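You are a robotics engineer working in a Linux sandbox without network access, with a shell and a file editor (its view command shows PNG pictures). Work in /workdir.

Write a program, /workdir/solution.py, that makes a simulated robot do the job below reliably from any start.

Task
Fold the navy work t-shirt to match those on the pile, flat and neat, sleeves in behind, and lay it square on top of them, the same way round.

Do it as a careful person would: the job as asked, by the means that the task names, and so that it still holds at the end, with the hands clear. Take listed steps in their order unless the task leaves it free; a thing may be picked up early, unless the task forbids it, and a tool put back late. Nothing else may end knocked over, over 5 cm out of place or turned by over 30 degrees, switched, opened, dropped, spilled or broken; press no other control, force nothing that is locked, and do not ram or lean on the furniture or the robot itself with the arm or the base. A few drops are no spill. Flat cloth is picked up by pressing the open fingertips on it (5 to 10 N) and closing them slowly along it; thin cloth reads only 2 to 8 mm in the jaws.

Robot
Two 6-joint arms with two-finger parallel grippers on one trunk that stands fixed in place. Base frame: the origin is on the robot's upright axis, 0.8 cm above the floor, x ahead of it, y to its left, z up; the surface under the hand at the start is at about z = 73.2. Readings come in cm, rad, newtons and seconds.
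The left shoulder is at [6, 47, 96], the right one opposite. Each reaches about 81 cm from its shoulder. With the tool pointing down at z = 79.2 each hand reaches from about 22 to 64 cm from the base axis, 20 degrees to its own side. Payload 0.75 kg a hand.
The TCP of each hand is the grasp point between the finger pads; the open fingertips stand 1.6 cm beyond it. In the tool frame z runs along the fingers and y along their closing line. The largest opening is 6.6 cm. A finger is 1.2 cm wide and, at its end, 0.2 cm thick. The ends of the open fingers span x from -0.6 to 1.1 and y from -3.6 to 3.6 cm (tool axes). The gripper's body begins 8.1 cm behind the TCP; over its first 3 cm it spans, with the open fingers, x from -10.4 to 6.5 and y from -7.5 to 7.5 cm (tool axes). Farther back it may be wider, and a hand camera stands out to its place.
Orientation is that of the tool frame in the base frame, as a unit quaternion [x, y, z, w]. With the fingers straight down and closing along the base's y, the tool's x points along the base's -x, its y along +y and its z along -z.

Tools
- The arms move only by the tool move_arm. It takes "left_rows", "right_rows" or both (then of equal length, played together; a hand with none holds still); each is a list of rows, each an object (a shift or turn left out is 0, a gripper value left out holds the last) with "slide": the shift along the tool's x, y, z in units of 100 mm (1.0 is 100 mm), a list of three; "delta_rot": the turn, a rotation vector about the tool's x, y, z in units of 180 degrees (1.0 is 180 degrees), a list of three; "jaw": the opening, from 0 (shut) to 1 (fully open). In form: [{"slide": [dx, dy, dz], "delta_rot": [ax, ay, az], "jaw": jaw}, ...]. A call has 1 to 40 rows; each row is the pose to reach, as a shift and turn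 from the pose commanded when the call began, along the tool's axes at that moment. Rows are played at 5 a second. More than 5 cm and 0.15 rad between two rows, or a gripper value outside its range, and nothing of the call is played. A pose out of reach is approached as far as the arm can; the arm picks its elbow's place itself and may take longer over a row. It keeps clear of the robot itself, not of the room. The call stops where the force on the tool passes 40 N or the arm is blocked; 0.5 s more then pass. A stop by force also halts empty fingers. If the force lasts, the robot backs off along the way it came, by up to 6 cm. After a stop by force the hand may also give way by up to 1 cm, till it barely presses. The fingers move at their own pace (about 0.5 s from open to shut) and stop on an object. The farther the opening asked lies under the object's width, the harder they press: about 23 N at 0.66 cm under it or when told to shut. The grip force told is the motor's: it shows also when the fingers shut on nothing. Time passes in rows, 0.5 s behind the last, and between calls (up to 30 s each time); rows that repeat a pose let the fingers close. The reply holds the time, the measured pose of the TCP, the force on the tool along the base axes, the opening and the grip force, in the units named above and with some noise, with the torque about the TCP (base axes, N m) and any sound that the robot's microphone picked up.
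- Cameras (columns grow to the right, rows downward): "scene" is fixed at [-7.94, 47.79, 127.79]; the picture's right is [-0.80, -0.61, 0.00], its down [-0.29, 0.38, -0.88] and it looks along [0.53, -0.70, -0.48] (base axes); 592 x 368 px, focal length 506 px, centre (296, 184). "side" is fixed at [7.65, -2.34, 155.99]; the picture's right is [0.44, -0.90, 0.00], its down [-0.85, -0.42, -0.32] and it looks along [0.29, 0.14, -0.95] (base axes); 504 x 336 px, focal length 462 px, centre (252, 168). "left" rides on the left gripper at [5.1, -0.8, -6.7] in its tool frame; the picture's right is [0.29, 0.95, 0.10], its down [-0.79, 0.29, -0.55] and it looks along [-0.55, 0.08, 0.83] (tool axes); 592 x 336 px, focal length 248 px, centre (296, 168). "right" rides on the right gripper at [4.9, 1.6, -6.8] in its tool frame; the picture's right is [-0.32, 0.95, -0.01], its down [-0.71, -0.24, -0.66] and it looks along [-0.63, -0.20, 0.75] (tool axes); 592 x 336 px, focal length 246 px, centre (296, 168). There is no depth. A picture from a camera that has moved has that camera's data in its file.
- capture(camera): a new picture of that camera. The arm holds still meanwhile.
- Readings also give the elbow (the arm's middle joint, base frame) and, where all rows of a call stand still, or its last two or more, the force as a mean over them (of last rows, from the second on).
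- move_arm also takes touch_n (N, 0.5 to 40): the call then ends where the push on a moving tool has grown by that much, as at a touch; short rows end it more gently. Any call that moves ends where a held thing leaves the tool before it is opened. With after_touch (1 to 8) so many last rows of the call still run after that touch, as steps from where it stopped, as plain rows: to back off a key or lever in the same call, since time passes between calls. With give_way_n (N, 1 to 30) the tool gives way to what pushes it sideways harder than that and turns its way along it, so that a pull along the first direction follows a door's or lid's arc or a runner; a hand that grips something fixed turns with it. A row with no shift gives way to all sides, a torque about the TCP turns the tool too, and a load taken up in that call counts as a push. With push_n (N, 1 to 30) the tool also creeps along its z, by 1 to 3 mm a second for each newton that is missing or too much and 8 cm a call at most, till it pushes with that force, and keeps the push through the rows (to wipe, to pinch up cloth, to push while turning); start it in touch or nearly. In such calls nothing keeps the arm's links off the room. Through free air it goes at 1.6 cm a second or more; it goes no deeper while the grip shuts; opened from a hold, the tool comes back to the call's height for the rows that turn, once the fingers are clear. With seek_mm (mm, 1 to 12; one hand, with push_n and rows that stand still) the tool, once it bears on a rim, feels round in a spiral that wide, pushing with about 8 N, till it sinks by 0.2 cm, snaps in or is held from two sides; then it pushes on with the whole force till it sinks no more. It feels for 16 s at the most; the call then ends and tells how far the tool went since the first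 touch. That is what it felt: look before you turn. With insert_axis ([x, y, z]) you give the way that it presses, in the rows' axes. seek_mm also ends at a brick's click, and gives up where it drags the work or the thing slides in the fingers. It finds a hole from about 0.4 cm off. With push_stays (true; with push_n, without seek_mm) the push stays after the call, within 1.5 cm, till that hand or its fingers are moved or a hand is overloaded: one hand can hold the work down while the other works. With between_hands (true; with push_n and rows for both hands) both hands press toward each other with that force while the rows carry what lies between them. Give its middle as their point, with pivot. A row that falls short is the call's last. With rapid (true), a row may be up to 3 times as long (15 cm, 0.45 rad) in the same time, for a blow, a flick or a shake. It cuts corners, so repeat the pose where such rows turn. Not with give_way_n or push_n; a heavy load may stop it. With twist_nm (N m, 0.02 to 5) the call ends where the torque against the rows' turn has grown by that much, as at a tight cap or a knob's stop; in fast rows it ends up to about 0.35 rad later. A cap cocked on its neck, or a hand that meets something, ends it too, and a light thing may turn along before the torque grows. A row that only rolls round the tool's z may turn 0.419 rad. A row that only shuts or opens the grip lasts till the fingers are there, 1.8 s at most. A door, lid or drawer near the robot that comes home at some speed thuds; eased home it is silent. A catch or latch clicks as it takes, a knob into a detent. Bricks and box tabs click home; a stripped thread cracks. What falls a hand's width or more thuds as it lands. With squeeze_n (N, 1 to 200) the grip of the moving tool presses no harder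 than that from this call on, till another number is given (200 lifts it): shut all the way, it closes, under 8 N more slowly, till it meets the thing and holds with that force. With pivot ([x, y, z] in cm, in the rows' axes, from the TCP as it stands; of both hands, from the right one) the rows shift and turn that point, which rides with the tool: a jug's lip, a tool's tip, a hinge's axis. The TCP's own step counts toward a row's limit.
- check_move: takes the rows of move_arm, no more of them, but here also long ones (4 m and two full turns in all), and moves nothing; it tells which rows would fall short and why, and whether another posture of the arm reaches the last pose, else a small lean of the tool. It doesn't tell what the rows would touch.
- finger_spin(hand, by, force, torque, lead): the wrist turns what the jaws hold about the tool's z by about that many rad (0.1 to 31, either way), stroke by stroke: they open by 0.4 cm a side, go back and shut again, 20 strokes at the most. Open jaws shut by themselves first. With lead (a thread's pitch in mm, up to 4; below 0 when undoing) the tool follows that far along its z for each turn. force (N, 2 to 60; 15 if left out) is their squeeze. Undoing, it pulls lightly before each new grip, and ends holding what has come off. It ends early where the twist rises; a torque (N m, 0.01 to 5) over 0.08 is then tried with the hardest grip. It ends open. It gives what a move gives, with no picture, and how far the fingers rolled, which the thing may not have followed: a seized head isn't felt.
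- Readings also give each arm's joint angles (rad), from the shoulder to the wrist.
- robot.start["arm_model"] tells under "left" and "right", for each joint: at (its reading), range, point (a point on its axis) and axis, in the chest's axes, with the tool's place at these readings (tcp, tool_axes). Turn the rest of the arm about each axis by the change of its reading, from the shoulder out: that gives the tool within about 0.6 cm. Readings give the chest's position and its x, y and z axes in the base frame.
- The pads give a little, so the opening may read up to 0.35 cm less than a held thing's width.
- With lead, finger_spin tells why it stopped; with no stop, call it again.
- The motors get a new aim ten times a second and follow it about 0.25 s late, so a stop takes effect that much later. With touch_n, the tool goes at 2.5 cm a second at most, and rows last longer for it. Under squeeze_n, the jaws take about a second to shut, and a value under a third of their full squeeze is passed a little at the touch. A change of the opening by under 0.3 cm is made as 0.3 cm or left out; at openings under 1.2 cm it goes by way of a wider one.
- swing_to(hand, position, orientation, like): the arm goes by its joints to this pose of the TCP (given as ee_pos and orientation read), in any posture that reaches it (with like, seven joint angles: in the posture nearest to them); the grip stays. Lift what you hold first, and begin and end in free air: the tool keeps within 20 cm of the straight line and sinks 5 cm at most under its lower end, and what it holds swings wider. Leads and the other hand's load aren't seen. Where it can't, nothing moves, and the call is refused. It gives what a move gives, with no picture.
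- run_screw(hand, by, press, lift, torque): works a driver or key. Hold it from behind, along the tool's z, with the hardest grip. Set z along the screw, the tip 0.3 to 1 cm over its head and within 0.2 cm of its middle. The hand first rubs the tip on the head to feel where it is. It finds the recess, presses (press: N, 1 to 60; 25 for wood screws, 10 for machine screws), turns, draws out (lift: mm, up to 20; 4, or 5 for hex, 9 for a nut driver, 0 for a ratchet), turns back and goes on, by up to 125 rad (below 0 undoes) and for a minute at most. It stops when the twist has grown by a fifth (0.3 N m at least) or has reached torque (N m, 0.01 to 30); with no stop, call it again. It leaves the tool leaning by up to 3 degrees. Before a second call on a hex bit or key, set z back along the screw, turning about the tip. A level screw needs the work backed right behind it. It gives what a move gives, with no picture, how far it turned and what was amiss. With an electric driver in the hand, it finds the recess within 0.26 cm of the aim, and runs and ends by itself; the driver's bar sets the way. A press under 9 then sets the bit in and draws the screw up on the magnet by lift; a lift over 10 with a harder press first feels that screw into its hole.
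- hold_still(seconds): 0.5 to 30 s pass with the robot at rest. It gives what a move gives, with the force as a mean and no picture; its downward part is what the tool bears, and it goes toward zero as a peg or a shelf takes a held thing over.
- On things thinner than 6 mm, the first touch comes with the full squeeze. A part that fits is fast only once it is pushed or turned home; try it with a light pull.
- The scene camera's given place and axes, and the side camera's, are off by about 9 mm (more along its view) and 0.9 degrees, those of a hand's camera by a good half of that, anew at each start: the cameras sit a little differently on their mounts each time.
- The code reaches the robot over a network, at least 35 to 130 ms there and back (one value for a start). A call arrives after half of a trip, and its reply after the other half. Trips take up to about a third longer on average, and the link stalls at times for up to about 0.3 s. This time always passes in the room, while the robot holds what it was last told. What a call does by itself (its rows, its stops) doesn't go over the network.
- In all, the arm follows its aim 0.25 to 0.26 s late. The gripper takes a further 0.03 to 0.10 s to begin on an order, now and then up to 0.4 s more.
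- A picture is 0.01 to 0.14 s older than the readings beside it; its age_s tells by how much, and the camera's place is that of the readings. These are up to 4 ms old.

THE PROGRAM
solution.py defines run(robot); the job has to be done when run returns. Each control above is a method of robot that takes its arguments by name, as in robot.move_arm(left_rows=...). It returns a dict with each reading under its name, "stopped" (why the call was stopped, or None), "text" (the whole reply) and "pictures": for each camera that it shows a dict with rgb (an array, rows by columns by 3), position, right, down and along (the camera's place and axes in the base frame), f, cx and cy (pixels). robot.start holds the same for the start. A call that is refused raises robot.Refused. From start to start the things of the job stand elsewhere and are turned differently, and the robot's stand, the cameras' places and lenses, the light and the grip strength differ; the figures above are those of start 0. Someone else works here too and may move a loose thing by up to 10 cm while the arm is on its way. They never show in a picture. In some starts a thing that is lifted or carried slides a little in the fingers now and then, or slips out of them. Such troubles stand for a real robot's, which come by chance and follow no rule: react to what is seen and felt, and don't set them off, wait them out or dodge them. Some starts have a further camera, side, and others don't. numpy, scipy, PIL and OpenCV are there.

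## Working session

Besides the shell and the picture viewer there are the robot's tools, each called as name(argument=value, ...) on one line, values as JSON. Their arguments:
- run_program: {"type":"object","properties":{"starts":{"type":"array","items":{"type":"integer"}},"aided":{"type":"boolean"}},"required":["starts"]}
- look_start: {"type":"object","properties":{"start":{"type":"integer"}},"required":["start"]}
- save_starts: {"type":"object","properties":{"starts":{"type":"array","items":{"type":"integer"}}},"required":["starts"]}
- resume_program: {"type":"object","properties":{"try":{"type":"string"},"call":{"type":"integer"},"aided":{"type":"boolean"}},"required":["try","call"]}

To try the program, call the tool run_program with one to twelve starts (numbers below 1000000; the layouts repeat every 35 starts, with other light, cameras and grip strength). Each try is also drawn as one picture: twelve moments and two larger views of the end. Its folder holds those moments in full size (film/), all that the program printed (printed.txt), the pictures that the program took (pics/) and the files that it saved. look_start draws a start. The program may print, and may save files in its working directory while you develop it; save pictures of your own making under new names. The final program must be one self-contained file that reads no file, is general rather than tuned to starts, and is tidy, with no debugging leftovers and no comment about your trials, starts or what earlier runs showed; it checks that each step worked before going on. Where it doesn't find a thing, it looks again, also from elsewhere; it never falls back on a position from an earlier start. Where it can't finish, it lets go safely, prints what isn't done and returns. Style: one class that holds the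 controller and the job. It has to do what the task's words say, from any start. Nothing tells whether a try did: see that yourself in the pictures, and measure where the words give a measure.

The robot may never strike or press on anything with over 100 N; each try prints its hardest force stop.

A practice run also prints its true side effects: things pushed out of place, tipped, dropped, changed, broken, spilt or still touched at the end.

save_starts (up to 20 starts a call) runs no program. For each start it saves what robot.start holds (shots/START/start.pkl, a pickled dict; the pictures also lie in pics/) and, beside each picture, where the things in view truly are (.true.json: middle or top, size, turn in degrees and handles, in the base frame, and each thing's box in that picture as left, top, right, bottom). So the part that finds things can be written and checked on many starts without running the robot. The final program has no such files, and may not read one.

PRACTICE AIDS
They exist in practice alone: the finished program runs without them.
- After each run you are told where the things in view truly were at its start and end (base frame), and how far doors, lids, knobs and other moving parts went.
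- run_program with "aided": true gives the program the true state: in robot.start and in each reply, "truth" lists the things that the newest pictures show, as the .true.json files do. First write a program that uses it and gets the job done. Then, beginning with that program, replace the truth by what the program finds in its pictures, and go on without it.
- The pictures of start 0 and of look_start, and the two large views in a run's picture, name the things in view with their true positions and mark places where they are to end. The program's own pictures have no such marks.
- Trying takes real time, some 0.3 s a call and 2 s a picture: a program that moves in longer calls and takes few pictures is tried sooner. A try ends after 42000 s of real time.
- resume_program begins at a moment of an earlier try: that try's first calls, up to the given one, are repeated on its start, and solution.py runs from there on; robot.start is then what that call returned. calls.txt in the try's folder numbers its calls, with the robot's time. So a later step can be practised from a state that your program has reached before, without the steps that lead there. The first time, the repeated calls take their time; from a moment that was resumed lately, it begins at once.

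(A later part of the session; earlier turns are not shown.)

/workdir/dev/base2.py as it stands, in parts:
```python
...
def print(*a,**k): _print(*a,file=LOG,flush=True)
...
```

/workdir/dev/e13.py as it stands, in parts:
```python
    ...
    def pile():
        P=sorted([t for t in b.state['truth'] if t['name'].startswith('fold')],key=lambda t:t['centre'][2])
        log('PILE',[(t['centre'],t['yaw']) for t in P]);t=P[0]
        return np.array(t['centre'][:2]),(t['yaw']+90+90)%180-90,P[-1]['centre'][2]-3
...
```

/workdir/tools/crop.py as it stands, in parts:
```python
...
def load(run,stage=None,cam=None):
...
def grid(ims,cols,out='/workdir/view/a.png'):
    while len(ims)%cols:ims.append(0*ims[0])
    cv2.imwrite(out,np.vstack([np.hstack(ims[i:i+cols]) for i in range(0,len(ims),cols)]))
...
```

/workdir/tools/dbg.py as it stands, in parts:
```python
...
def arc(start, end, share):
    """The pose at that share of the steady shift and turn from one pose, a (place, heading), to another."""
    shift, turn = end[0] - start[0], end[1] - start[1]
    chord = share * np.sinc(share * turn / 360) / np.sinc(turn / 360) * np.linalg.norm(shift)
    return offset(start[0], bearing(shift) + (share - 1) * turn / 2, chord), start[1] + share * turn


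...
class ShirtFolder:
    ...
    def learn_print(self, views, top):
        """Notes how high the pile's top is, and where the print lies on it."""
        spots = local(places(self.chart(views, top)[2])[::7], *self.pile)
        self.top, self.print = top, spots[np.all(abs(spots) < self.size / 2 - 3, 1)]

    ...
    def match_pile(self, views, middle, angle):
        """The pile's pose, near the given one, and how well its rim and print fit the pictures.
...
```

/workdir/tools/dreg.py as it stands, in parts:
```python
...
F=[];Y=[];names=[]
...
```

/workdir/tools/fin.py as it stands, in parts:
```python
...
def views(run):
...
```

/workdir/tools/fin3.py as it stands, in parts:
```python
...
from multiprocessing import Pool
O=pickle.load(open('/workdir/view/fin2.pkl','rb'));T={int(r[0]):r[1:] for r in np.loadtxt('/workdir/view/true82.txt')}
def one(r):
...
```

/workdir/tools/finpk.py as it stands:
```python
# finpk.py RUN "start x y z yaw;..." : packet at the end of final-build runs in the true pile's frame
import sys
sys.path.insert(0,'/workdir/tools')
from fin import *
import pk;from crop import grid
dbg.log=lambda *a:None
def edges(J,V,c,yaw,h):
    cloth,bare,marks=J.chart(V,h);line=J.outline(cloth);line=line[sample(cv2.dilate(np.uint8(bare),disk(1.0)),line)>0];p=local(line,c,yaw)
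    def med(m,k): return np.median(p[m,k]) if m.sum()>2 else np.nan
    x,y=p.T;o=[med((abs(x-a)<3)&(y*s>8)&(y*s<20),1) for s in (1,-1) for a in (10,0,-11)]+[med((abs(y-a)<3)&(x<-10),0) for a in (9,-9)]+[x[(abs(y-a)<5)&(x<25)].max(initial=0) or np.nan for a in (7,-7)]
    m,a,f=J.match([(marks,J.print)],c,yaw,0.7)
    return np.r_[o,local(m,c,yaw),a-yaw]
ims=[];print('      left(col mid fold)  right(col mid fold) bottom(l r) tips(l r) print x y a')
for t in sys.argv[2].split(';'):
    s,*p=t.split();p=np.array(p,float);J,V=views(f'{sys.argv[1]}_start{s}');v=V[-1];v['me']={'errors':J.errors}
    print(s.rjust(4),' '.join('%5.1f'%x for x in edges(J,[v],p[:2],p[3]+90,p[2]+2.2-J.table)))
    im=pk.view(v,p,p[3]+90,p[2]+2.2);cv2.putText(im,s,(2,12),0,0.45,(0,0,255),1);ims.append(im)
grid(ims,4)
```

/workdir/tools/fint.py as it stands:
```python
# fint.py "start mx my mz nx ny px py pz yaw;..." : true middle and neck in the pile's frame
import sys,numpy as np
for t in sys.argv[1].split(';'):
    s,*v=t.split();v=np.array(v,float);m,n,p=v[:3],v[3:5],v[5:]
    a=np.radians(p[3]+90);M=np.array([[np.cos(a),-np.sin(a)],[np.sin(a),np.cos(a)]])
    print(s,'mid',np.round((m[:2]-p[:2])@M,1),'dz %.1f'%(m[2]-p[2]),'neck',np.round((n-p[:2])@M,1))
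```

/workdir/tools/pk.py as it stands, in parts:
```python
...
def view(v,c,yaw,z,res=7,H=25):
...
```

run_program(starts=[520,521,522,523,524,525,526,527,528,529,530,531])

```text
start 520: the program ran to its end; ended at 251 s after 146 calls; force stops 0; side effects: none; picture: runs/087_start520/film.png
truly, at the start (base frame, cm): navy work t-shirt middle [46.3, 2.4, 75.0], its own corners (two of the hem, then the upper outer ends) [[33.7, -12.7, 73.4], [30.8, 16.9, 73.7], [52.6, 25.9, 73.7], [49.2, -16.4, 75.7]], the middle of its top edge [59.4, 6.5, 74.1], 32% lying open; folded work t-shirt middle [46.8, -39.7, 76.2], turned -102.0 degrees; folded work t-shirt middle [47.0, -40.8, 74.2], turned -105.0 degrees
truly, at the end (base frame, cm): navy work t-shirt middle [45.3, -41.4, 78.3], its own corners (two of the hem, then the upper outer ends) [[57.8, -41.2, 78.0], [54.7, -49.6, 77.8], [53.3, -39.3, 79.1], [53.5, -47.4, 77.3]], the middle of its top edge [62.7, -47.1, 77.4], 30% lying open; folded work t-shirt middle [46.3, -41.7, 76.2], turned -104.0 degrees; folded work t-shirt middle [47.2, -43.1, 74.2], turned -106.0 degrees

start 521: the program ran to its end; ended at 244 s after 156 calls; force stops 0; side effects: none; picture: runs/087_start521/film.png
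truly, at the start (base frame, cm): navy work t-shirt middle [40.6, 7.6, 75.8], its own corners (two of the hem, then the upper outer ends) [[30.4, -9.2, 74.2], [23.1, 19.5, 74.5], [43.2, 31.8, 74.5], [46.4, -10.5, 76.5]], the middle of its top edge [52.9, 13.6, 74.9], 32% lying open; folded work t-shirt middle [48.7, -38.0, 77.0], turned -92.0 degrees; folded work t-shirt middle [49.2, -39.1, 75.0], turned -95.0 degrees
truly, at the end (base frame, cm): navy work t-shirt middle [46.4, -39.4, 79.1], its own corners (two of the hem, then the upper outer ends) [[56.9, -36.6, 78.3], [60.2, -44.2, 78.1], [54.9, -38.2, 78.7], [50.9, -44.4, 78.1]], the middle of its top edge [64.9, -41.1, 78.1], 29% lying open; folded work t-shirt middle [47.8, -39.6, 77.0], turned -93.0 degrees; folded work t-shirt middle [48.7, -40.9, 75.0], turned -95.0 degrees; punch comb middle [51.8, 65.9, 77.6], turned -90.0 degrees

start 522: the program ran to its end; ended at 255 s after 147 calls; force stops 0; side effects: none; picture: runs/087_start522/film.png
truly, at the start (base frame, cm): navy work t-shirt middle [40.2, -5.1, 75.2], its own corners (two of the hem, then the upper outer ends) [[26.6, -19.3, 73.7], [25.7, 10.3, 73.9], [48.1, 17.8, 73.9], [41.9, -24.1, 75.9]], the middle of its top edge [53.5, -2.0, 74.3], 32% lying open; folded work t-shirt middle [56.4, -49.3, 76.4], turned -75.0 degrees
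truly, at the end (base frame, cm): navy work t-shirt middle [55.6, -50.9, 78.6], its own corners (two of the hem, then the upper outer ends) [[66.6, -45.5, 78.1], [69.4, -51.6, 77.6], [62.8, -46.0, 78.8], [63.4, -54.4, 77.7]], the middle of its top edge [72.8, -45.5, 77.6], 29% lying open; folded work t-shirt middle [56.4, -50.3, 76.4], turned -76.0 degrees; folded work t-shirt middle [56.9, -50.7, 74.4], turned -78.0 degrees

start 523: the program ran to its end; ended at 247 s after 146 calls; force stops 0; side effects: none; picture: runs/087_start523/film.png
truly, at the start (base frame, cm): navy work t-shirt middle [38.7, 17.9, 76.1], its own corners (two of the hem, then the upper outer ends) [[24.2, 4.7, 74.6], [25.4, 34.3, 74.9], [48.2, 40.2, 74.9], [39.0, -1.2, 76.8]], the middle of its top edge [52.3, 20.0, 75.3], 32% lying open; folded work t-shirt middle [48.7, -32.6, 77.4], turned -79.0 degrees; folded work t-shirt middle [49.2, -32.4, 75.3], turned -82.0 degrees
truly, at the end (base frame, cm): navy work t-shirt middle [47.6, -31.7, 79.4], its own corners (two of the hem, then the upper outer ends) [[57.5, -27.9, 78.5], [61.1, -33.5, 79.1], [56.0, -26.9, 79.8], [54.5, -33.9, 78.8]], the middle of its top edge [65.4, -28.2, 78.5], 30% lying open; folded work t-shirt middle [48.7, -31.4, 77.4], turned -78.0 degrees; folded work t-shirt middle [49.1, -31.5, 75.3], turned -81.0 degrees

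start 524: the program ran to its end; ended at 243 s after 140 calls; force stops 0; side effects: none; picture: runs/087_start524/film.png
truly, at the start (base frame, cm): navy work t-shirt middle [43.3, 19.7, 76.4], its own corners (two of the hem, then the upper outer ends) [[28.3, 7.0, 74.8], [30.5, 36.6, 75.1], [53.5, 41.7, 75.1], [43.0, 0.7, 77.1]], the middle of its top edge [56.9, 21.5, 75.5], 31% lying open; folded work t-shirt middle [54.8, -33.8, 77.6], turned -89.0 degrees; folded work t-shirt middle [55.4, -34.7, 75.5], turned -92.0 degrees
truly, at the end (base frame, cm): navy work t-shirt middle [51.7, -33.2, 79.7], its own corners (two of the hem, then the upper outer ends) [[63.6, -29.8, 79.1], [64.4, -36.7, 78.9], [58.9, -30.2, 79.6], [60.5, -38.3, 78.7]], the middle of its top edge [70.3, -32.1, 78.7], 28% lying open; folded work t-shirt middle [53.9, -32.6, 77.6], turned -89.0 degrees; folded work t-shirt middle [54.5, -33.6, 75.5], turned -90.0 degrees

start 525: the program ran to its end; ended at 238 s after 143 calls; force stops 0; side effects: none; picture: runs/087_start525/film.png
truly, at the start (base frame, cm): navy work t-shirt middle [36.8, 7.3, 76.5], its own corners (two of the hem, then the upper outer ends) [[23.5, -7.2, 74.9], [22.0, 22.5, 75.2], [44.1, 30.5, 75.2], [38.9, -11.6, 77.2]], the middle of its top edge [50.0, 10.8, 75.6], 32% lying open; folded work t-shirt middle [47.8, -39.8, 77.7], turned -90.0 degrees; folded work t-shirt middle [48.4, -41.1, 75.7], turned -92.0 degrees
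truly, at the end (base frame, cm): navy work t-shirt middle [45.7, -41.3, 79.9], its own corners (two of the hem, then the upper outer ends) [[54.5, -40.5, 79.2], [57.6, -47.0, 80.5], [55.4, -40.0, 79.4], [53.7, -46.8, 79.0]], the middle of its top edge [63.5, -40.5, 78.8], 29% lying open; folded work t-shirt middle [47.8, -41.6, 77.7], turned -91.0 degrees; folded work t-shirt middle [48.2, -43.0, 75.7], turned -90.0 degrees; punch comb middle [43.0, 67.7, 78.3], turned -84.0 degrees; punch comb middle [42.5, 72.5, 78.4], turned -84.0 degrees

start 526: the program ran to its end; ended at 242 s after 142 calls; force stops 0; side effects: none; picture: runs/087_start526/film.png
truly, at the start (base frame, cm): navy work t-shirt middle [46.6, 5.2, 76.4], its own corners (two of the hem, then the upper outer ends) [[31.0, -6.8, 74.8], [34.6, 22.6, 75.1], [57.9, 26.7, 75.1], [45.4, -13.8, 77.1]], the middle of its top edge [60.3, 6.3, 75.5], 32% lying open; folded work t-shirt middle [60.6, -38.4, 77.6], turned -82.0 degrees
truly, at the end (base frame, cm): navy work t-shirt middle [60.1, -39.1, 79.7], its own corners (two of the hem, then the upper outer ends) [[71.4, -34.7, 78.7], [74.7, -42.5, 78.7], [68.1, -35.1, 79.4], [66.9, -44.4, 78.7]], the middle of its top edge [77.8, -35.2, 78.7], 29% lying open; folded work t-shirt middle [61.0, -39.1, 77.6], turned -79.0 degrees; folded work t-shirt middle [62.2, -39.7, 75.6], turned -81.0 degrees

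start 527: the program ran to its end; ended at 253 s after 151 calls; force stops 0; side effects: none; picture: runs/087_start527/film.png
truly, at the start (base frame, cm): navy work t-shirt middle [32.5, 6.1, 76.4], its own corners (two of the hem, then the upper outer ends) [[17.5, -6.7, 74.9], [19.6, 22.9, 75.1], [42.6, 28.2, 75.1], [32.2, -13.0, 77.1]], the middle of its top edge [46.0, 7.9, 75.5], 32% lying open; folded work t-shirt middle [44.6, -46.4, 77.6], turned -89.0 degrees; folded work t-shirt middle [45.2, -47.4, 75.6], turned -91.0 degrees
truly, at the end (base frame, cm): navy work t-shirt middle [45.1, -47.5, 79.7], its own corners (two of the hem, then the upper outer ends) [[57.1, -41.9, 79.0], [58.4, -51.3, 78.8], [54.9, -43.4, 79.3], [53.1, -51.0, 78.7]], the middle of its top edge [62.7, -48.3, 78.8], 28% lying open; folded work t-shirt middle [44.5, -47.2, 77.6], turned -90.0 degrees; folded work t-shirt middle [45.0, -48.3, 75.6], turned -93.0 degrees; punch comb middle [39.9, 65.4, 78.3], turned -87.0 degrees; punch comb middle [39.6, 70.2, 78.4], turned -87.0 degrees; punch comb middle [39.3, 74.9, 78.4], turned -87.0 degrees

start 528: the program ran to its end; ended at 264 s after 163 calls; force stops 0; side effects: none; picture: runs/087_start528/film.png
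truly, at the start (base frame, cm): navy work t-shirt middle [35.2, 6.3, 74.8], its own corners (two of the hem, then the upper outer ends) [[22.8, -8.9, 73.3], [19.6, 20.6, 73.5], [41.3, 29.9, 73.5], [38.4, -12.5, 75.5]], the middle of its top edge [48.3, 10.5, 73.9], 32% lying open; folded work t-shirt middle [49.1, -37.3, 76.0], turned -84.0 degrees; folded work t-shirt middle [49.8, -37.9, 74.0], turned -86.0 degrees
truly, at the end (base frame, cm): navy work t-shirt middle [48.8, -36.8, 78.2], its own corners (two of the hem, then the upper outer ends) [[57.6, -37.1, 77.8], [61.6, -41.1, 78.8], [57.0, -33.1, 78.0], [57.3, -41.7, 77.1]], the middle of its top edge [67.7, -33.1, 77.1], 28% lying open; folded work t-shirt middle [49.2, -36.1, 76.0], turned -82.0 degrees; folded work t-shirt middle [49.7, -36.4, 74.0], turned -85.0 degrees

start 529: the program ran to its end; ended at 239 s after 140 calls; force stops 0; side effects: none; picture: runs/087_start529/film.png
truly, at the start (base frame, cm): navy work t-shirt middle [46.4, 0.4, 76.6], its own corners (two of the hem, then the upper outer ends) [[29.6, -9.9, 75.0], [36.2, 19.0, 75.3], [59.7, 20.7, 75.3], [43.2, -18.4, 77.3]], the middle of its top edge [60.1, 0.1, 75.7], 32% lying open
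truly, at the end (base frame, cm): navy work t-shirt middle [48.6, -49.6, 79.9], its own corners (two of the hem, then the upper outer ends) [[59.8, -43.4, 78.9], [61.5, -51.9, 78.9], [56.1, -45.1, 80.1], [55.0, -53.2, 79.3]], the middle of its top edge [67.3, -47.1, 78.9], 30% lying open; folded work t-shirt middle [49.9, -49.1, 77.8], turned -83.0 degrees; folded work t-shirt middle [50.9, -49.7, 75.7], turned -83.0 degrees

start 530: the program ran to its end; ended at 253 s after 144 calls; force stops 0; side effects: none; picture: runs/087_start530/film.png
truly, at the start (base frame, cm): navy work t-shirt middle [43.7, -2.8, 76.1], its own corners (two of the hem, then the upper outer ends) [[27.9, -14.5, 74.6], [32.0, 14.9, 74.8], [55.3, 18.6, 74.8], [42.2, -21.8, 76.8]], the middle of its top edge [57.4, -1.9, 75.2], 31% lying open; folded work t-shirt middle [52.5, -50.9, 77.3], turned -97.0 degrees
truly, at the end (base frame, cm): navy work t-shirt middle [48.1, -48.7, 79.7], its own corners (two of the hem, then the upper outer ends) [[55.0, -50.6, 79.0], [56.9, -52.7, 80.1], [55.8, -46.2, 79.0], [56.5, -57.2, 78.6]], the middle of its top edge [67.4, -51.4, 78.5], 28% lying open; folded work t-shirt middle [50.8, -49.6, 77.3], turned -96.0 degrees; folded work t-shirt middle [51.9, -50.9, 75.3], turned -98.0 degrees; punch comb middle [48.4, 60.8, 78.0], turned -87.0 degrees; punch comb middle [48.1, 65.6, 78.1], turned -87.0 degrees

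start 531: the program ran to its end; ended at 239 s after 153 calls; force stops 0; side effects: none; picture: runs/087_start531/film.png
truly, at the start (base frame, cm): navy work t-shirt middle [44.9, 1.3, 74.9], its own corners (two of the hem, then the upper outer ends) [[29.5, -11.0, 73.3], [32.6, 18.5, 73.6], [55.7, 23.0, 73.6], [44.0, -17.8, 75.6]], the middle of its top edge [58.5, 2.6, 74.0], 32% lying open; folded work t-shirt middle [49.2, -40.7, 76.1], turned -77.0 degrees; folded work t-shirt middle [49.7, -41.0, 74.1], turned -80.0 degrees
truly, at the end (base frame, cm): navy work t-shirt middle [47.7, -42.1, 78.3], its own corners (two of the hem, then the upper outer ends) [[58.2, -35.0, 78.3], [59.0, -41.9, 77.6], [53.4, -35.2, 78.5], [56.1, -44.1, 77.2]], the middle of its top edge [65.7, -37.9, 77.3], 28% lying open; folded work t-shirt middle [49.6, -42.4, 76.1], turned -78.0 degrees; folded work t-shirt middle [49.6, -43.1, 74.1], turned -77.0 degrees
```

save_starts(starts=[520,521,522,523,524,525,526,527,528,529,530,531])

```text
shots/520: start.pkl, pics/000_scene.true.json, pics/000_right.true.json, pics/000_left.true.json, pics/000_side.true.json
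shots/521: start.pkl, pics/000_scene.true.json, pics/000_right.true.json, pics/000_left.true.json, pics/000_side.true.json
shots/522: start.pkl, pics/000_scene.true.json, pics/000_right.true.json, pics/000_left.true.json, pics/000_side.true.json
shots/523: start.pkl, pics/000_scene.true.json, pics/000_right.true.json, pics/000_left.true.json, pics/000_side.true.json
shots/524: start.pkl, pics/000_scene.true.json, pics/000_right.true.json, pics/000_left.true.json, pics/000_side.true.json
shots/525: start.pkl, pics/000_scene.true.json, pics/000_right.true.json, pics/000_left.true.json, pics/000_side.true.json
shots/526: start.pkl, pics/000_scene.true.json, pics/000_right.true.json, pics/000_left.true.json, pics/000_side.true.json
shots/527: start.pkl, pics/000_scene.true.json, pics/000_right.true.json, pics/000_left.true.json, pics/000_side.true.json
shots/528: start.pkl, pics/000_scene.true.json, pics/000_right.true.json, pics/000_left.true.json, pics/000_side.true.json
shots/529: start.pkl, pics/000_scene.true.json, pics/000_right.true.json, pics/000_left.true.json, pics/000_side.true.json
shots/530: start.pkl, pics/000_scene.true.json, pics/000_right.true.json, pics/000_left.true.json, pics/000_side.true.json
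shots/531: start.pkl, pics/000_scene.true.json, pics/000_right.true.json, pics/000_left.true.json, pics/000_side.true.json
```

```bash
cd /workdir; cat runs/087_*/printed.txt | sort | uniq -c
cat > tools/finrep.sh <<'E'
#!/bin/bash
# finrep.sh RUN "start mx my mz nx ny px py pz yaw;..."
cd /workdir; echo "$2" > view/true_$1.txt; python3 tools/fint.py "$2"
python3 tools/finpk.py $1 "$(python3 -c "import sys;print(';'.join(' '.join(t.split()[:1]+t.split()[6:]) for t in sys.argv[1].split(';')))" "$2")"
python3 tools/fin2.py $1
E
chmod +x tools/finrep.sh; tools/finrep.sh 087 "520 45.3 -41.4 78.3 62.7 -47.1 46.3 -41.7 76.2 -104;521 46.4 -39.4 79.1 64.9 -41.1 47.8 -39.6 77 -93;522 55.6 -50.9 78.6 72.8 -45.5 56.4 -50.3 76.4 -76;523 47.6 -31.7 79.4 65.4 -28.2 48.7 -31.4 77.4 -78;524 51.7 -33.2 79.7 70.3 -32.1 53.9 -32.6 77.6 -89;525 45.7 -41.3 79.9 63.5 -40.5 47.8 -41.6 77.7 -91;526 60.1 -39.1 79.7 77.8 -35.2 61 -39.1 77.6 -79;527 45.1 -47.5 79.7 62.7 -48.3 44.5 -47.2 77.6 -90;528 48.8 -36.8 78.2 67.7 -33.1 49.2 -36.1 76 -82;529 48.6 -49.6 79.9 67.3 -47.1 49.9 -49.1 77.8 -83;530 48.1 -48.7 79.7 67.4 -51.4 50.8 -49.6 77.3 -96;531 47.7 -42.1 78.3 65.7 -37.9 49.6 -42.4 76.1 -78"
```

```text
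520 mid [-1.  0.] dz 2.1 neck [17.2 -1.3]
521 mid [-1.4  0.1] dz 2.1 neck [17.2 -0.6]
522 mid [-0.9 -0.4] dz 2.2 neck [17.1  0.7]
523 mid [-1.1 -0.1] dz 2.0 neck [17.  -0.3]
524 mid [-2.2 -0.6] dz 2.1 neck [16.4  0.2]
525 mid [-2.1  0.3] dz 2.2 neck [15.7  1.4]
526 mid [-0.9  0.2] dz 2.1 neck [17.2  0.6]
527 mid [ 0.6 -0.3] dz 2.1 neck [18.2 -1.1]
528 mid [-0.5 -0.6] dz 2.2 neck [18.7  0.4]
529 mid [-1.4 -0.3] dz 2.1 neck [17.5 -0.1]
530 mid [-2.8  0.6] dz 2.4 neck [16.7 -0.1]
531 mid [-1.8  0.7] dz 2.2 neck [16.7  1.1]
      left(col mid fold)  right(col mid fold) bottom(l r) tips(l r) print x y a
 520  15.0  14.0  13.7 -14.1 -13.8 -13.7 -18.4 -18.6  17.9  17.7   2.0   0.5  -4.2
 521  14.0   nan  13.9 -13.4 -13.3 -14.0 -18.5 -17.8  17.1  16.9   1.0  -0.2   2.6
 522  14.1  13.3   nan -14.1 -14.3 -14.8   nan -17.0  17.6  18.8   2.6  -0.1   2.6
 523   nan   nan  13.8 -13.9 -13.9 -13.9 -18.6 -18.3  17.3  17.5   1.7  -0.2  -3.7
 524  13.6   nan  12.6 -13.8 -13.8 -14.4 -18.9 -18.3  17.1  17.7   1.3   0.5  -2.0
 525  15.8   nan  13.4 -13.0 -13.2 -14.6 -18.7 -17.5  17.6  17.9   1.6   2.1   6.7
 526   nan   nan  13.8 -13.7 -13.4 -13.1 -17.6 -17.8  17.3  17.3   1.3   1.7  -5.6
 527   nan   nan  12.2 -14.6 -14.4 -14.0 -16.7 -17.9  18.4  17.9   3.1  -1.5  -2.8
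 528  12.6   8.4  12.4 -13.6 -13.5 -14.0 -18.6 -18.9  17.9  17.4   2.4   0.8  -7.7
 529   nan  13.4  12.9 -14.5 -14.4 -15.1 -18.3 -17.2  19.0  18.6   1.3  -0.2   2.9
 530  13.4   8.3  13.2 -13.9 -13.5 -13.3 -19.8 -18.3  17.4  16.4   2.6   1.1  -4.7
 531   nan   nan  13.1 -13.0 -13.0 -13.1 -20.0 -19.1  16.7  16.4   0.8   0.6   5.2
start size edge L | sh(print frame) w0 | dock | bottom top beyond px py pa miss
520  36.2  27.8  24.3  28.8 |  10.3 -13.4 -18.5 -12.0 |  -2.7  -0.7   2.4 | -17.9  17.3   1.6   2.1   1.4  -4.3  -0.3 |
521  35.9  27.8  18.8  27.0 |   9.8 -13.4 -17.2 -11.5 |  -3.1   0.1   2.5 | -18.0  16.4   1.8   1.1   0.6  -3.1  -0.8 |
522  35.9  27.8  18.4  27.2 |   7.9 -13.7 -19.1 -11.1 |   0.6  -0.4   7.2 | -18.2  16.7   1.2   1.9   1.1   2.5  -0.8 |
523  35.5  27.5  17.6  27.4 |   8.3 -13.5 -18.7 -10.9 |   1.2   0.4   7.5 | -18.2  15.9   1.6   1.9   0.4   3.2  -1.1 |
524  35.6  27.6  23.0  29.0 |  10.8 -13.5 -18.2 -11.9 |   2.2  -2.7   6.2 | -18.9  16.1   1.2   1.0   0.9   0.4  -1.4 |
525  35.2  27.2  18.6  28.3 |  10.4 -13.1 -18.0 -12.1 |  -1.4  -1.2   3.5 | -17.6  16.6   1.5   1.6   2.0  -2.0  -0.5 |
526  36.1  27.8  28.0  27.4 |  10.8 -13.7 -16.6 -11.8 |  -0.9   2.6   2.1 | -18.2  17.0   0.7   1.1   2.2   1.2  -0.6 |
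527  36.0  27.8  18.3  28.1 |   9.3 -13.6 -18.7 -11.8 |   2.2   1.2  13.8 | -16.6  17.1   1.6   2.6  -0.3   1.0   0.3 |
528  35.4  27.7  16.4  27.5 |   8.5 -13.6 -18.9 -11.7 |   1.6   0.3   8.4 | -17.6  18.7   1.1   3.0   1.6  -0.3   0.6 |
529  35.6  27.5  25.3  28.5 |   9.9 -13.8 -18.4 -11.6 |  -3.2   0.0   2.4 | -18.7  16.7   1.0   0.5   0.6   0.9  -1.0 |
530  35.5  27.5  18.6  29.0 |   8.8 -13.5 -20.1 -11.3 |  -2.5  -0.5  -0.9 | -19.5  17.6   2.2   2.5   2.3  -0.3  -1.0 |
531  34.5  27.2  22.4  28.8 |   8.6 -13.9 -19.9 -11.1 |  -1.2  -1.8   3.6 | -18.4  16.8   1.2   1.6   1.2   4.2  -0.8 |
```

View /workdir/view/a.png

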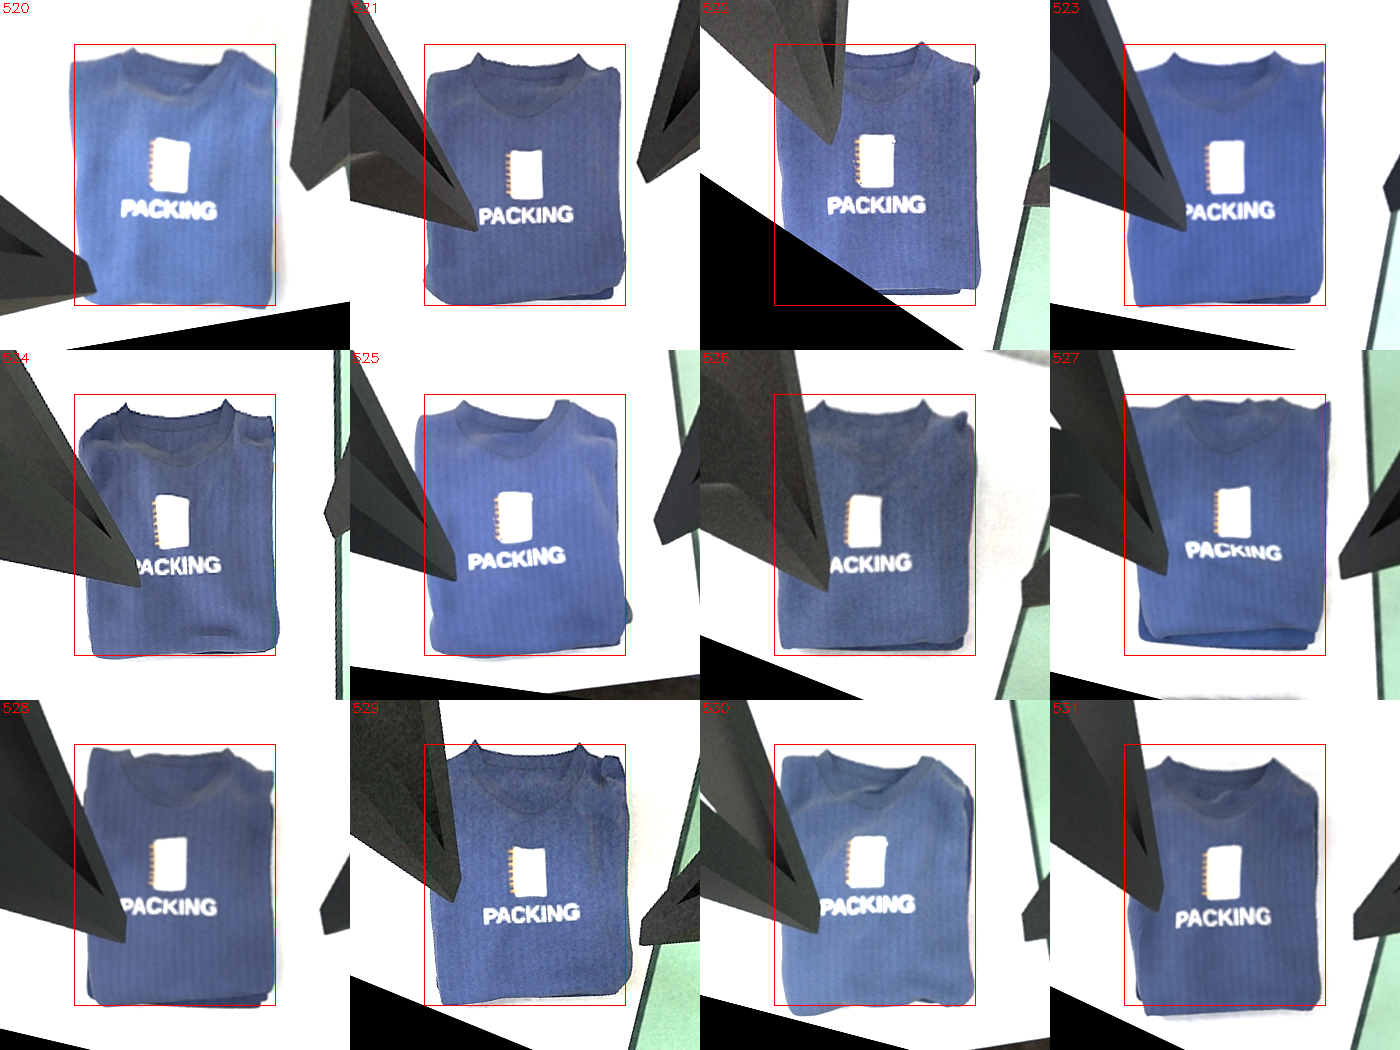

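```bash
cd /workdir; cat tools/dreg.py; cat tools/dreg7.py; grep -n "^pile\|^stroke\|^draw\|^cost\|===" runs/086_start632/log.txt | cut -c1-220
```

```text
# regression of the packet's true shape at the first check on what was seen before
import sys,re,glob,json,numpy as np
np.set_printoptions(precision=2,suppress=True,linewidth=200)
num=lambda s:np.array([float(x) for x in re.findall(r'-?\d+\.?\d*(?:e-?\d+)?',s.replace('float64',''))])
hd=lambda a:np.array([np.cos(np.radians(a)),np.sin(np.radians(a))]);N=np.linalg.norm
F=[];Y=[];names=[]
for r in sys.argv[1:]:
  for f in sorted(glob.glob(f'/workdir/runs/{r}_start*/log.txt')):
    t=open(f).read();m=re.search(r'^inspect(.*)\n(truth c.*)',t,re.M)
    if not m or 'shoulder: print' not in t or '=== lay' in t.split('=== half')[0]:continue
    i=num(m[1]);l=m[2];g=lambda k:np.array(json.loads(re.search(' '+k+r'=(\S+)',l)[1]))
    q=re.search(r'pile (\[.*\]) (\S+) low',l);p=np.array(json.loads(q[1]));a=float(q[2]);M=np.array([hd(a),hd(a+90)]).T;loc=lambda q:(q[...,:2]-p[:2])@M
    c=loc(g('corners'));c=c[np.argsort(np.arctan2(c[:,1],c[:,0])%(2*np.pi))];nk=loc(g('neck'));ce=loc(g('centre'))
    y=dict(zip('tLx tLy bLx bLy bRx bRy tRx tRy'.split(),c.ravel()),nx=nk[0],ny=nk[1],cx=ce[0],cy=ce[1],z=g('top_z')-p[2],shear=(c[0,0]+c[1,0]-c[2,0]-c[3,0])/2,len=nk[0]-(c[1,0]+c[2,0])/2,wb=c[1,1]-c[2,1],wt=c[0,1]-c[3,1],px=i[-2],py=i[-1],pa=i[-3])
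    L=t[:m.start()].split('\n');last=lambda k:[l for l in L if l.startswith(k)]
    n=num(last('shoulder: print')[-1]);pm,pa=n[:2],n[2]+180;u,w=hd(pa),hd(pa+90);sh=num(last('shoulder: tip')[-1])[3:5];w0,w1=[num(l)[2:] for l in last('fold end')[-2:]];d=w0-sh
    pp=num(last('pile [')[-1]);ps=last('PINCH sides');ph=num(last('PINCH half')[-1])
    l=[l for l in L[L.index(last('shoulder: tip')[-1]):] if l.startswith('truth c')][0];nk0=g('neck')[:2];oc=g('own_corners')[:2,:2]
    x=dict(L=N(d),pw=(pm-w0)@u,shp=(sh-pm)@u,shy=(sh-pm)@w,wy=(w0-pm)@w,dx=pp[0],dy=pp[1],da=pp[2],moved=(w1-w0)[1],poff=(pm-sh)@np.array([-d[1],d[0]])/N(d),wL=num(ps[-1])[1],wR=num([l for l in ps if 'right' in l][-1])[1],
       hL=ph[1],far=np.interp(num(last('table')[0])[2]*8+num(last('table')[0])[3],(20,24),(0,1)),ang=(w0-sh)@w,hemR=(oc[0]-w0)@u,hemL=(oc[1]-w0)@u,tries=len(ps),Tn=(nk0-w0)@u,Tshn=(nk0-sh)@u,Tshy=(nk0-sh)@w,ex=((pp[:2]-p[:2])@M)[0],ey=((pp[:2]-p[:2])@M)[1],ea=pp[2]-a,h=num(last('table')[0])[1],s1=num(last('pile (')[-1])[4])
    F.append(x);Y.append(y);names.append((r,f.split('start')[1][:-8]))
run=np.array([n[0] for n in names])
def col(D,k):
    v=np.array([d[k] for d in D],float);o=v.copy()
    for r in set(run):o[run==r]-=v[run==r].mean()
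    return o,v.mean()
if __name__=='__main__':
  print(len(F))
  for y in Y[0]:
    v,mu=col(Y,y);c=[(abs(np.corrcoef(col(F,x)[0],v)[0,1]),x,np.polyfit(col(F,x)[0],v,1)[0]) for x in F[0]]
    print('%-5s %.1f sd %.2f:'%(y,mu,v.std()),' '.join('%s %.2f(%.2f)'%(x,r,s) for r,x,s in sorted(c)[::-1][:5]))
  print({x:'%.1f/%.2f'%(col(F,x)[1],col(F,x)[0].std()) for x in F[0]})
from dreg5 import *
import pickle
for (r,s),f,y in zip(names,F,Y):
    me=pickle.load(open(sorted(glob.glob(f'/workdir/runs/{r}_start{s}/v/*.pkl'))[22],'rb'))['me'];P=me['print'];f['Pm']=P[:,1].mean();f['Px']=P[:,0].mean()
    t=open(f'/workdir/runs/{r}_start{s}/log.txt').read();m=re.search(r'^INWARD(.*)',t,re.M);f['shy']+=(num(m[1])[0] if m else 0)-f['Pm'];f['wy']-=f['Pm']
    y['pyT']=y['py']+f['Pm']+f['ey'];y['mid']=(y['Ly']+y['Ry'])/2;y['poc']=y['pyT']-y['mid'];y['noc']=y['ny']-(y['tLy']+y['tRy'])/2;y['wid']=y['Ly']-y['Ry']
def fit(y,ks):
    v=col(Y,y)[0];A=np.array([col(F,k)[0] for k in ks]).T;P=np.linalg.pinv(A);c=P@v;s=np.std(v-A@c)
    print('%-5s %.1f %.2f -> %.2f'%(y,col(Y,y)[1],v.std(),s),*['%s %.2f±%.2f'%p for p in zip(ks,c,s*N(P,axis=1)) if abs(p[1])>1.3*p[2]])
if __name__=='__main__':
  for y in 'Lx Rx shear nx Ly Ry wid poc noc cy hRz z'.split():fit(y,'ey ex ea shy wy lead da dx dy wL wR L'.split())
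  print({x:'%.2f/%.2f'%(col(F,x)[1],col(F,x)[0].std()) for x in 'shy wy'.split()})
  for r in sorted(set(run))[-4:]: print(r,*['%s %.1f/%.1f'%(k,np.mean([d[k] for d,q in zip(D,run) if q==r]),np.std([d[k] for d,q in zip(D,run) if q==r])) for D,k in [(F,'shy'),(F,'wy'),(F,'lead'),(Y,'shear'),(Y,'Lx'),(Y,'Rx'),(Y,'wid'),(Y,'poc'),(Y,'noc'),(Y,'mid')]])
2:=== survey t=0.0 real=0 #0
18:pile (array([ 44.9, -46.8]), np.float64(0.0)) [35.8  27.79] [-0.58 -1.03]
37:=== room t=42.5 real=40 #45
38:=== spread t=42.5 real=40 #45
66:=== half t=88.7 real=554 #74
83:=== sides t=115.5 real=823 #93
91:=== fetch t=118.5 real=827 #97
93:pile [ 44.9  -46.95] -0.0 fit 1.48
98:cost 85
99:stroke (array([ 44.9 , -46.95]), np.float64(-0.03643075136904628)) (array([ 43.7 , -34.47]), np.float64(-20.323679988389877)) [ 43.71 -60.84  89.96  37.76 -47.09  69.68]
104:pile [ 46.1  -33.97] -20.4 fit 1.26
106:cost 53
107:stroke (array([ 46.1 , -33.97]), np.float64(-20.37871938106356)) (array([ 50.3 , -25.99]), np.float64(-39.18935969053178)) [ 35.81 -44.98  69.62  37.01 -33.09  50.81]
112:pile [ 50.75 -25.04] -38.4 fit 1.22
114:cost 27
115:stroke (array([ 50.75, -25.04]), np.float64(-38.392729566029)) (array([ 46.5, -22. ]), np.float64(-54.25)) [ 62.89 -41.76 141.61  53.61 -41.4  125.75]
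120:pile [ 45.35 -22.  ] -48.3 fit 1.24
122:cost 21
123:stroke (array([ 45.35, -22.  ]), np.float64(-48.33889232348682)) (array([ 46.5 , -20.75]), np.float64(-54.25)) [ 29.31 -24.87  41.66  30.25 -21.96  35.75]
128:pile [ 46.95 -20.45] -52.6 fit 1.21
131:=== sides t=172.8 real=1687 #123
161:=== pat t=222.9 real=2394 #153
164:=== check t=235.6 real=2508 #155
169:=== tug t=239.3 real=2514 #161
175:=== pat t=250.2 real=2622 #165
178:=== check t=263.6 real=2708 #167
183:=== lay t=267.4 real=2714 #173
185:=== return t=270.1 real=2715 #174
186:stroke (array([ 46.95, -20.45]), np.float64(-52.5833168765249)) (array([ 51.93, -27.7 ]), np.float64(-26.29165843826245)) [ 32.73  -8.79 -52.58  34.01 -23.54 -26.29]
191:pile [ 53.83 -28.5 ] -26.6 fit 1.07
193:stroke (array([ 53.83, -28.5 ]), np.float64(-26.60479161908171)) (array([ 51.36, -35.72]), np.float64(-17.29311455240311)) [  56.06  -14.07 -116.6    51.23  -21.13 -107.29]
198:pile [ 50.56 -38.12] -17.0 fit 1.12
200:stroke (array([ 50.56, -38.12]), np.float64(-16.99761956266177)) (array([ 44.9 , -46.95]), np.float64(0.0)) [  55.45  -25.08 -107.     45.76  -33.05  -90.  ]
205:pile [ 45.85 -49.5 ] -2.3 fit 1.27
207:stroke (array([ 45.85, -49.5 ]), np.float64(-2.3032451216782386)) (array([ 44.9 , -46.95]), np.float64(0.0)) [ 53.54 -63.71  87.7   53.16 -60.84  90.  ]
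212:pile [ 44.6  -46.45] 2.3 fit 1.26
```

```bash
cd /workdir/tools && python3 dreg.py 066 068 069 078 079 080 081 086 | cut -c1-150; cat > dreg8.py <<'E'
from dreg import *
o=np.argsort([f['da'] for f in F])
for i in list(o[:6])+list(o[-24:]):
    f,y=F[i],Y[i];print(*names[i],*['%5.1f'%v for v in (f['dx']-48,f['dy']+22,f['da']+55,f['L'])],'|',*['%5.1f'%y[k] for k in 'tLx bLx bRx tRx nx cx shear z'.split()])
E
python3 dreg8.py 066 068 069 078 079 080 081 086
```

```text
68
tLx   16.1 sd 1.39: hemR 0.35(-0.22) pw 0.35(0.67) dx 0.29(0.22) da 0.29(0.12) L 0.27(0.35)
tLy   13.9 sd 1.08: poff 0.48(-1.26) wy 0.39(-0.59) ey 0.39(0.78) far 0.36(0.87) shy 0.36(-0.92)
bLx   -17.7 sd 1.24: da 0.30(0.11) pw 0.27(0.46) h 0.19(2.09) ey 0.17(0.40) dx 0.16(0.11)
bLy   12.3 sd 1.01: poff 0.42(-1.05) ea 0.42(-0.37) dy 0.38(0.37) wy 0.37(-0.53) moved 0.35(0.20)
bRx   -17.4 sd 0.77: L 0.62(-0.45) shp 0.60(-0.47) Tn 0.42(-0.33) Tshn 0.40(0.46) dx 0.37(-0.16)
bRy   -13.0 sd 1.05: ey 0.55(1.08) dx 0.43(0.25) ea 0.38(-0.36) L 0.35(0.34) Tn 0.30(0.32)
tRx   14.7 sd 0.75: ea 0.32(0.21) dy 0.31(-0.22) shp 0.31(-0.24) pw 0.27(0.28) hemR 0.18(-0.06)
tRy   -14.2 sd 0.87: poff 0.43(-0.90) ey 0.38(0.62) shy 0.32(-0.66) wy 0.32(-0.38) ea 0.31(0.24)
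nx    17.0 sd 0.86: ey 0.32(0.51) wy 0.28(-0.34) poff 0.26(-0.54) pw 0.23(0.27) hemR 0.23(-0.09)
ny    0.1 sd 1.03: da 0.30(-0.09) moved 0.25(-0.14) ea 0.20(0.19) h 0.19(-1.74) dx 0.17(-0.10)
cx    -1.3 sd 0.87: da 0.31(0.08) pw 0.31(0.38) wR 0.21(3.68) ey 0.18(0.29) h 0.17(1.30)
cy    0.0 sd 0.65: ey 0.71(0.86) poff 0.57(-0.91) wy 0.54(-0.49) shy 0.38(-0.59) L 0.34(0.21)
z     4.7 sd 0.40: L 0.31(-0.12) wR 0.26(-2.08) shp 0.25(-0.10) moved 0.25(-0.06) Tn 0.23(-0.10)
shear 0.5 sd 1.31: L 0.40(0.50) da 0.39(0.16) dx 0.39(0.28) Tn 0.32(0.44) ea 0.32(-0.37)
len   34.5 sd 0.76: L 0.45(0.32) shp 0.43(0.34) Tn 0.34(0.27) wy 0.34(-0.36) ey 0.34(0.48)
wb    25.3 sd 1.09: hemR 0.33(0.16) Tshy 0.29(-0.77) poff 0.21(-0.56) shy 0.20(-0.52) ey 0.20(-0.41)
wt    28.1 sd 1.14: wR 0.49(11.02) far 0.42(1.05) L 0.21(0.22) da 0.19(0.07) shp 0.19(0.22)
px    1.6 sd 0.96: pw 0.59(0.79) Tn 0.36(0.35) hemL 0.34(-0.21) L 0.29(0.26) hemR 0.25(-0.11)
py    1.3 sd 0.74: wy 0.42(-0.43) ang 0.35(-0.35) poff 0.34(-0.62) ey 0.31(0.42) dx 0.24(0.10)
pa    -0.9 sd 3.37: wy 0.43(2.04) ey 0.43(-2.70) L 0.37(-1.17) ang 0.36(1.66) shp 0.34(-1.16)
{'L': '28.0/1.06', 'pw': '18.2/0.72', 'shp': '9.8/0.98', 'shy': '-13.6/0.42', 'wy': '-11.7/0.72', 'dx': '46.9/1.80', 'dy': '-21.8/1.04', 'da': '-51.3/
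081 618  -1.0   1.9  -2.3  28.7 |  13.2 -19.3 -18.6  13.5  15.1  -3.0  -0.5   4.5
080 623  -2.3  -0.3  -2.2  27.9 |  13.0 -19.7 -17.3  13.2  14.7  -3.2  -1.3   4.4
066 408  -0.9  -0.1  -2.0  28.9 |  14.8 -19.8 -17.4  15.0  16.7  -2.5  -1.3   4.6
069 443  -1.5   1.9  -1.2  30.0 |  16.0 -17.8 -18.6  14.9  17.7  -2.3   1.0   4.7
080 618  -1.2   0.9  -0.7  28.8 |  16.1 -16.7 -17.5  15.3  18.2  -0.3   0.9   4.3
080 625  -2.0   0.0  -0.6  28.6 |  16.1 -19.4 -18.0  14.4  16.8  -2.9   0.2   5.2
086 634  -2.8   0.0   3.6  28.3 |  14.8 -19.1 -17.5  14.0  16.3  -1.8  -0.4   4.8
086 636  -0.2  -2.6   3.9  28.2 |  16.6 -15.9 -17.8  15.6  17.7  -0.6   1.4   4.5
069 436  -1.8   0.3   4.0  28.4 |  14.9 -18.2 -17.1  14.2  16.9  -2.0  -0.1   4.8
069 434  -3.1   0.8   4.3  26.8 |  16.8 -16.0 -17.3  14.7  17.5  -0.4   1.7   4.5
066 416   0.9   0.9   4.9  27.6 |  15.3 -19.9 -17.1  13.5  15.4  -2.9  -0.5   4.4
080 597   1.9  -1.4   5.0  28.8 |  15.6 -19.1 -17.4  15.5  15.1  -1.4  -0.8   4.2
081 605   0.1  -0.5   5.3  28.4 |  19.6 -15.8 -17.9  15.2  18.5   0.0   3.3   4.5
080 602   3.1  -0.9   5.4  27.1 |  16.9 -17.5 -16.7  14.9  17.8  -1.5   0.6   5.2
080 626   0.9  -1.3   5.4  28.4 |  15.6 -19.3 -18.5  13.8  16.4  -2.5   0.6   4.5
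079 464  -2.6   0.6   5.7  28.5 |  17.8 -17.0 -17.2  15.9  18.0  -0.3   1.0   4.5
081 602   2.1  -0.8   6.3  28.2 |  17.1 -16.5 -17.6  15.5  18.0  -0.2   1.4   4.6
086 640   2.5  -0.2   6.6  28.6 |  19.8 -15.3 -17.0  15.2  18.1   0.4   3.1   5.0
086 637   2.5  -0.6   6.7  28.0 |  15.4 -18.7 -17.3  15.3  17.3  -1.5  -0.6   4.3
069 446  -0.0  -0.4   7.2  28.0 |  15.0 -19.8 -18.2  14.5  15.9  -2.3  -0.5   4.5
080 607   0.2  -0.1   7.9  25.0 |  16.5 -17.9 -15.5  13.9  16.5  -1.7   0.1   5.8
079 491   1.4   1.6   8.2  29.4 |  17.6 -17.6 -18.1  14.2  17.4  -0.8   1.9   4.5
066 419   1.4   0.8   8.4  29.1 |  15.9 -18.2 -19.1  13.4  16.3  -1.8   1.7   4.3
079 462   2.1   1.3   9.0  28.6 |  17.9 -16.9 -18.1  14.9  17.5  -0.4   2.1   4.4
066 421   1.5   2.9  10.0  30.0 |  18.9 -15.3 -18.7  12.8  17.8  -0.2   4.8   4.7
066 418   1.5   0.0  10.0  28.4 |  14.9 -19.0 -17.5  15.1  15.9  -1.8  -0.8   4.3
080 596   1.5   0.3  10.0  28.2 |  15.8 -16.3 -18.2  14.3  17.5  -0.6   1.7   4.5
079 492   2.5   0.0  11.6  26.9 |  17.2 -16.1 -17.5  13.7  16.5  -0.1   2.4   4.9
081 601   2.1   1.6  12.7  26.1 |  16.3 -15.5 -17.6  15.0  17.3  -0.1   1.7   4.2
086 631   1.0   2.6  13.3  29.0 |  15.6 -17.9 -18.2  15.0  17.0  -1.7   0.5   4.4
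```

```bash
cd /workdir && cat > tools/finseq.py <<'E'
# finseq.py COLS RUN_START ... : packet at the check and after each push back, each in its own frame
import sys
sys.path.insert(0,'/workdir/tools')
from finsh import *
import pk
O=pickle.load(open('/workdir/view/fin2.pkl','rb'));ims=[];C=int(sys.argv[1])
for a in sys.argv[2:]:
    r=a.replace('_','_start');J,V=views(r);o=O[r];N={v['n']:v for v in V};J.pile=o['dock'];I=o['I'][-1];row=[]
    J.learn_print([N[n] for n in I],J.height+1.5)
    def show(v):
        v['me']={'errors':J.errors};im=pk.view(v,*J.pile,J.table+5.2);cv2.putText(im,f"{a} {v['n']} {J.pile[1]:.0f}",(2,12),0,0.45,(0,0,255),1);row.append(im)
    show(N[I[0]])
    for v in V:
        if v['n']>I[-1]:
            J.pile=max((J.match_pile([v],*arc(J.pile,J.home,t)) for t in (0.35,0.7,1)),key=lambda m:m[2])[:2];show(v)
    ims+=(row+[0*row[0]]*C)[:C]
grid(ims,C)
E
python3 tools/finseq.py 4 087_527 087_525 087_530
```

```text
(no output)
```

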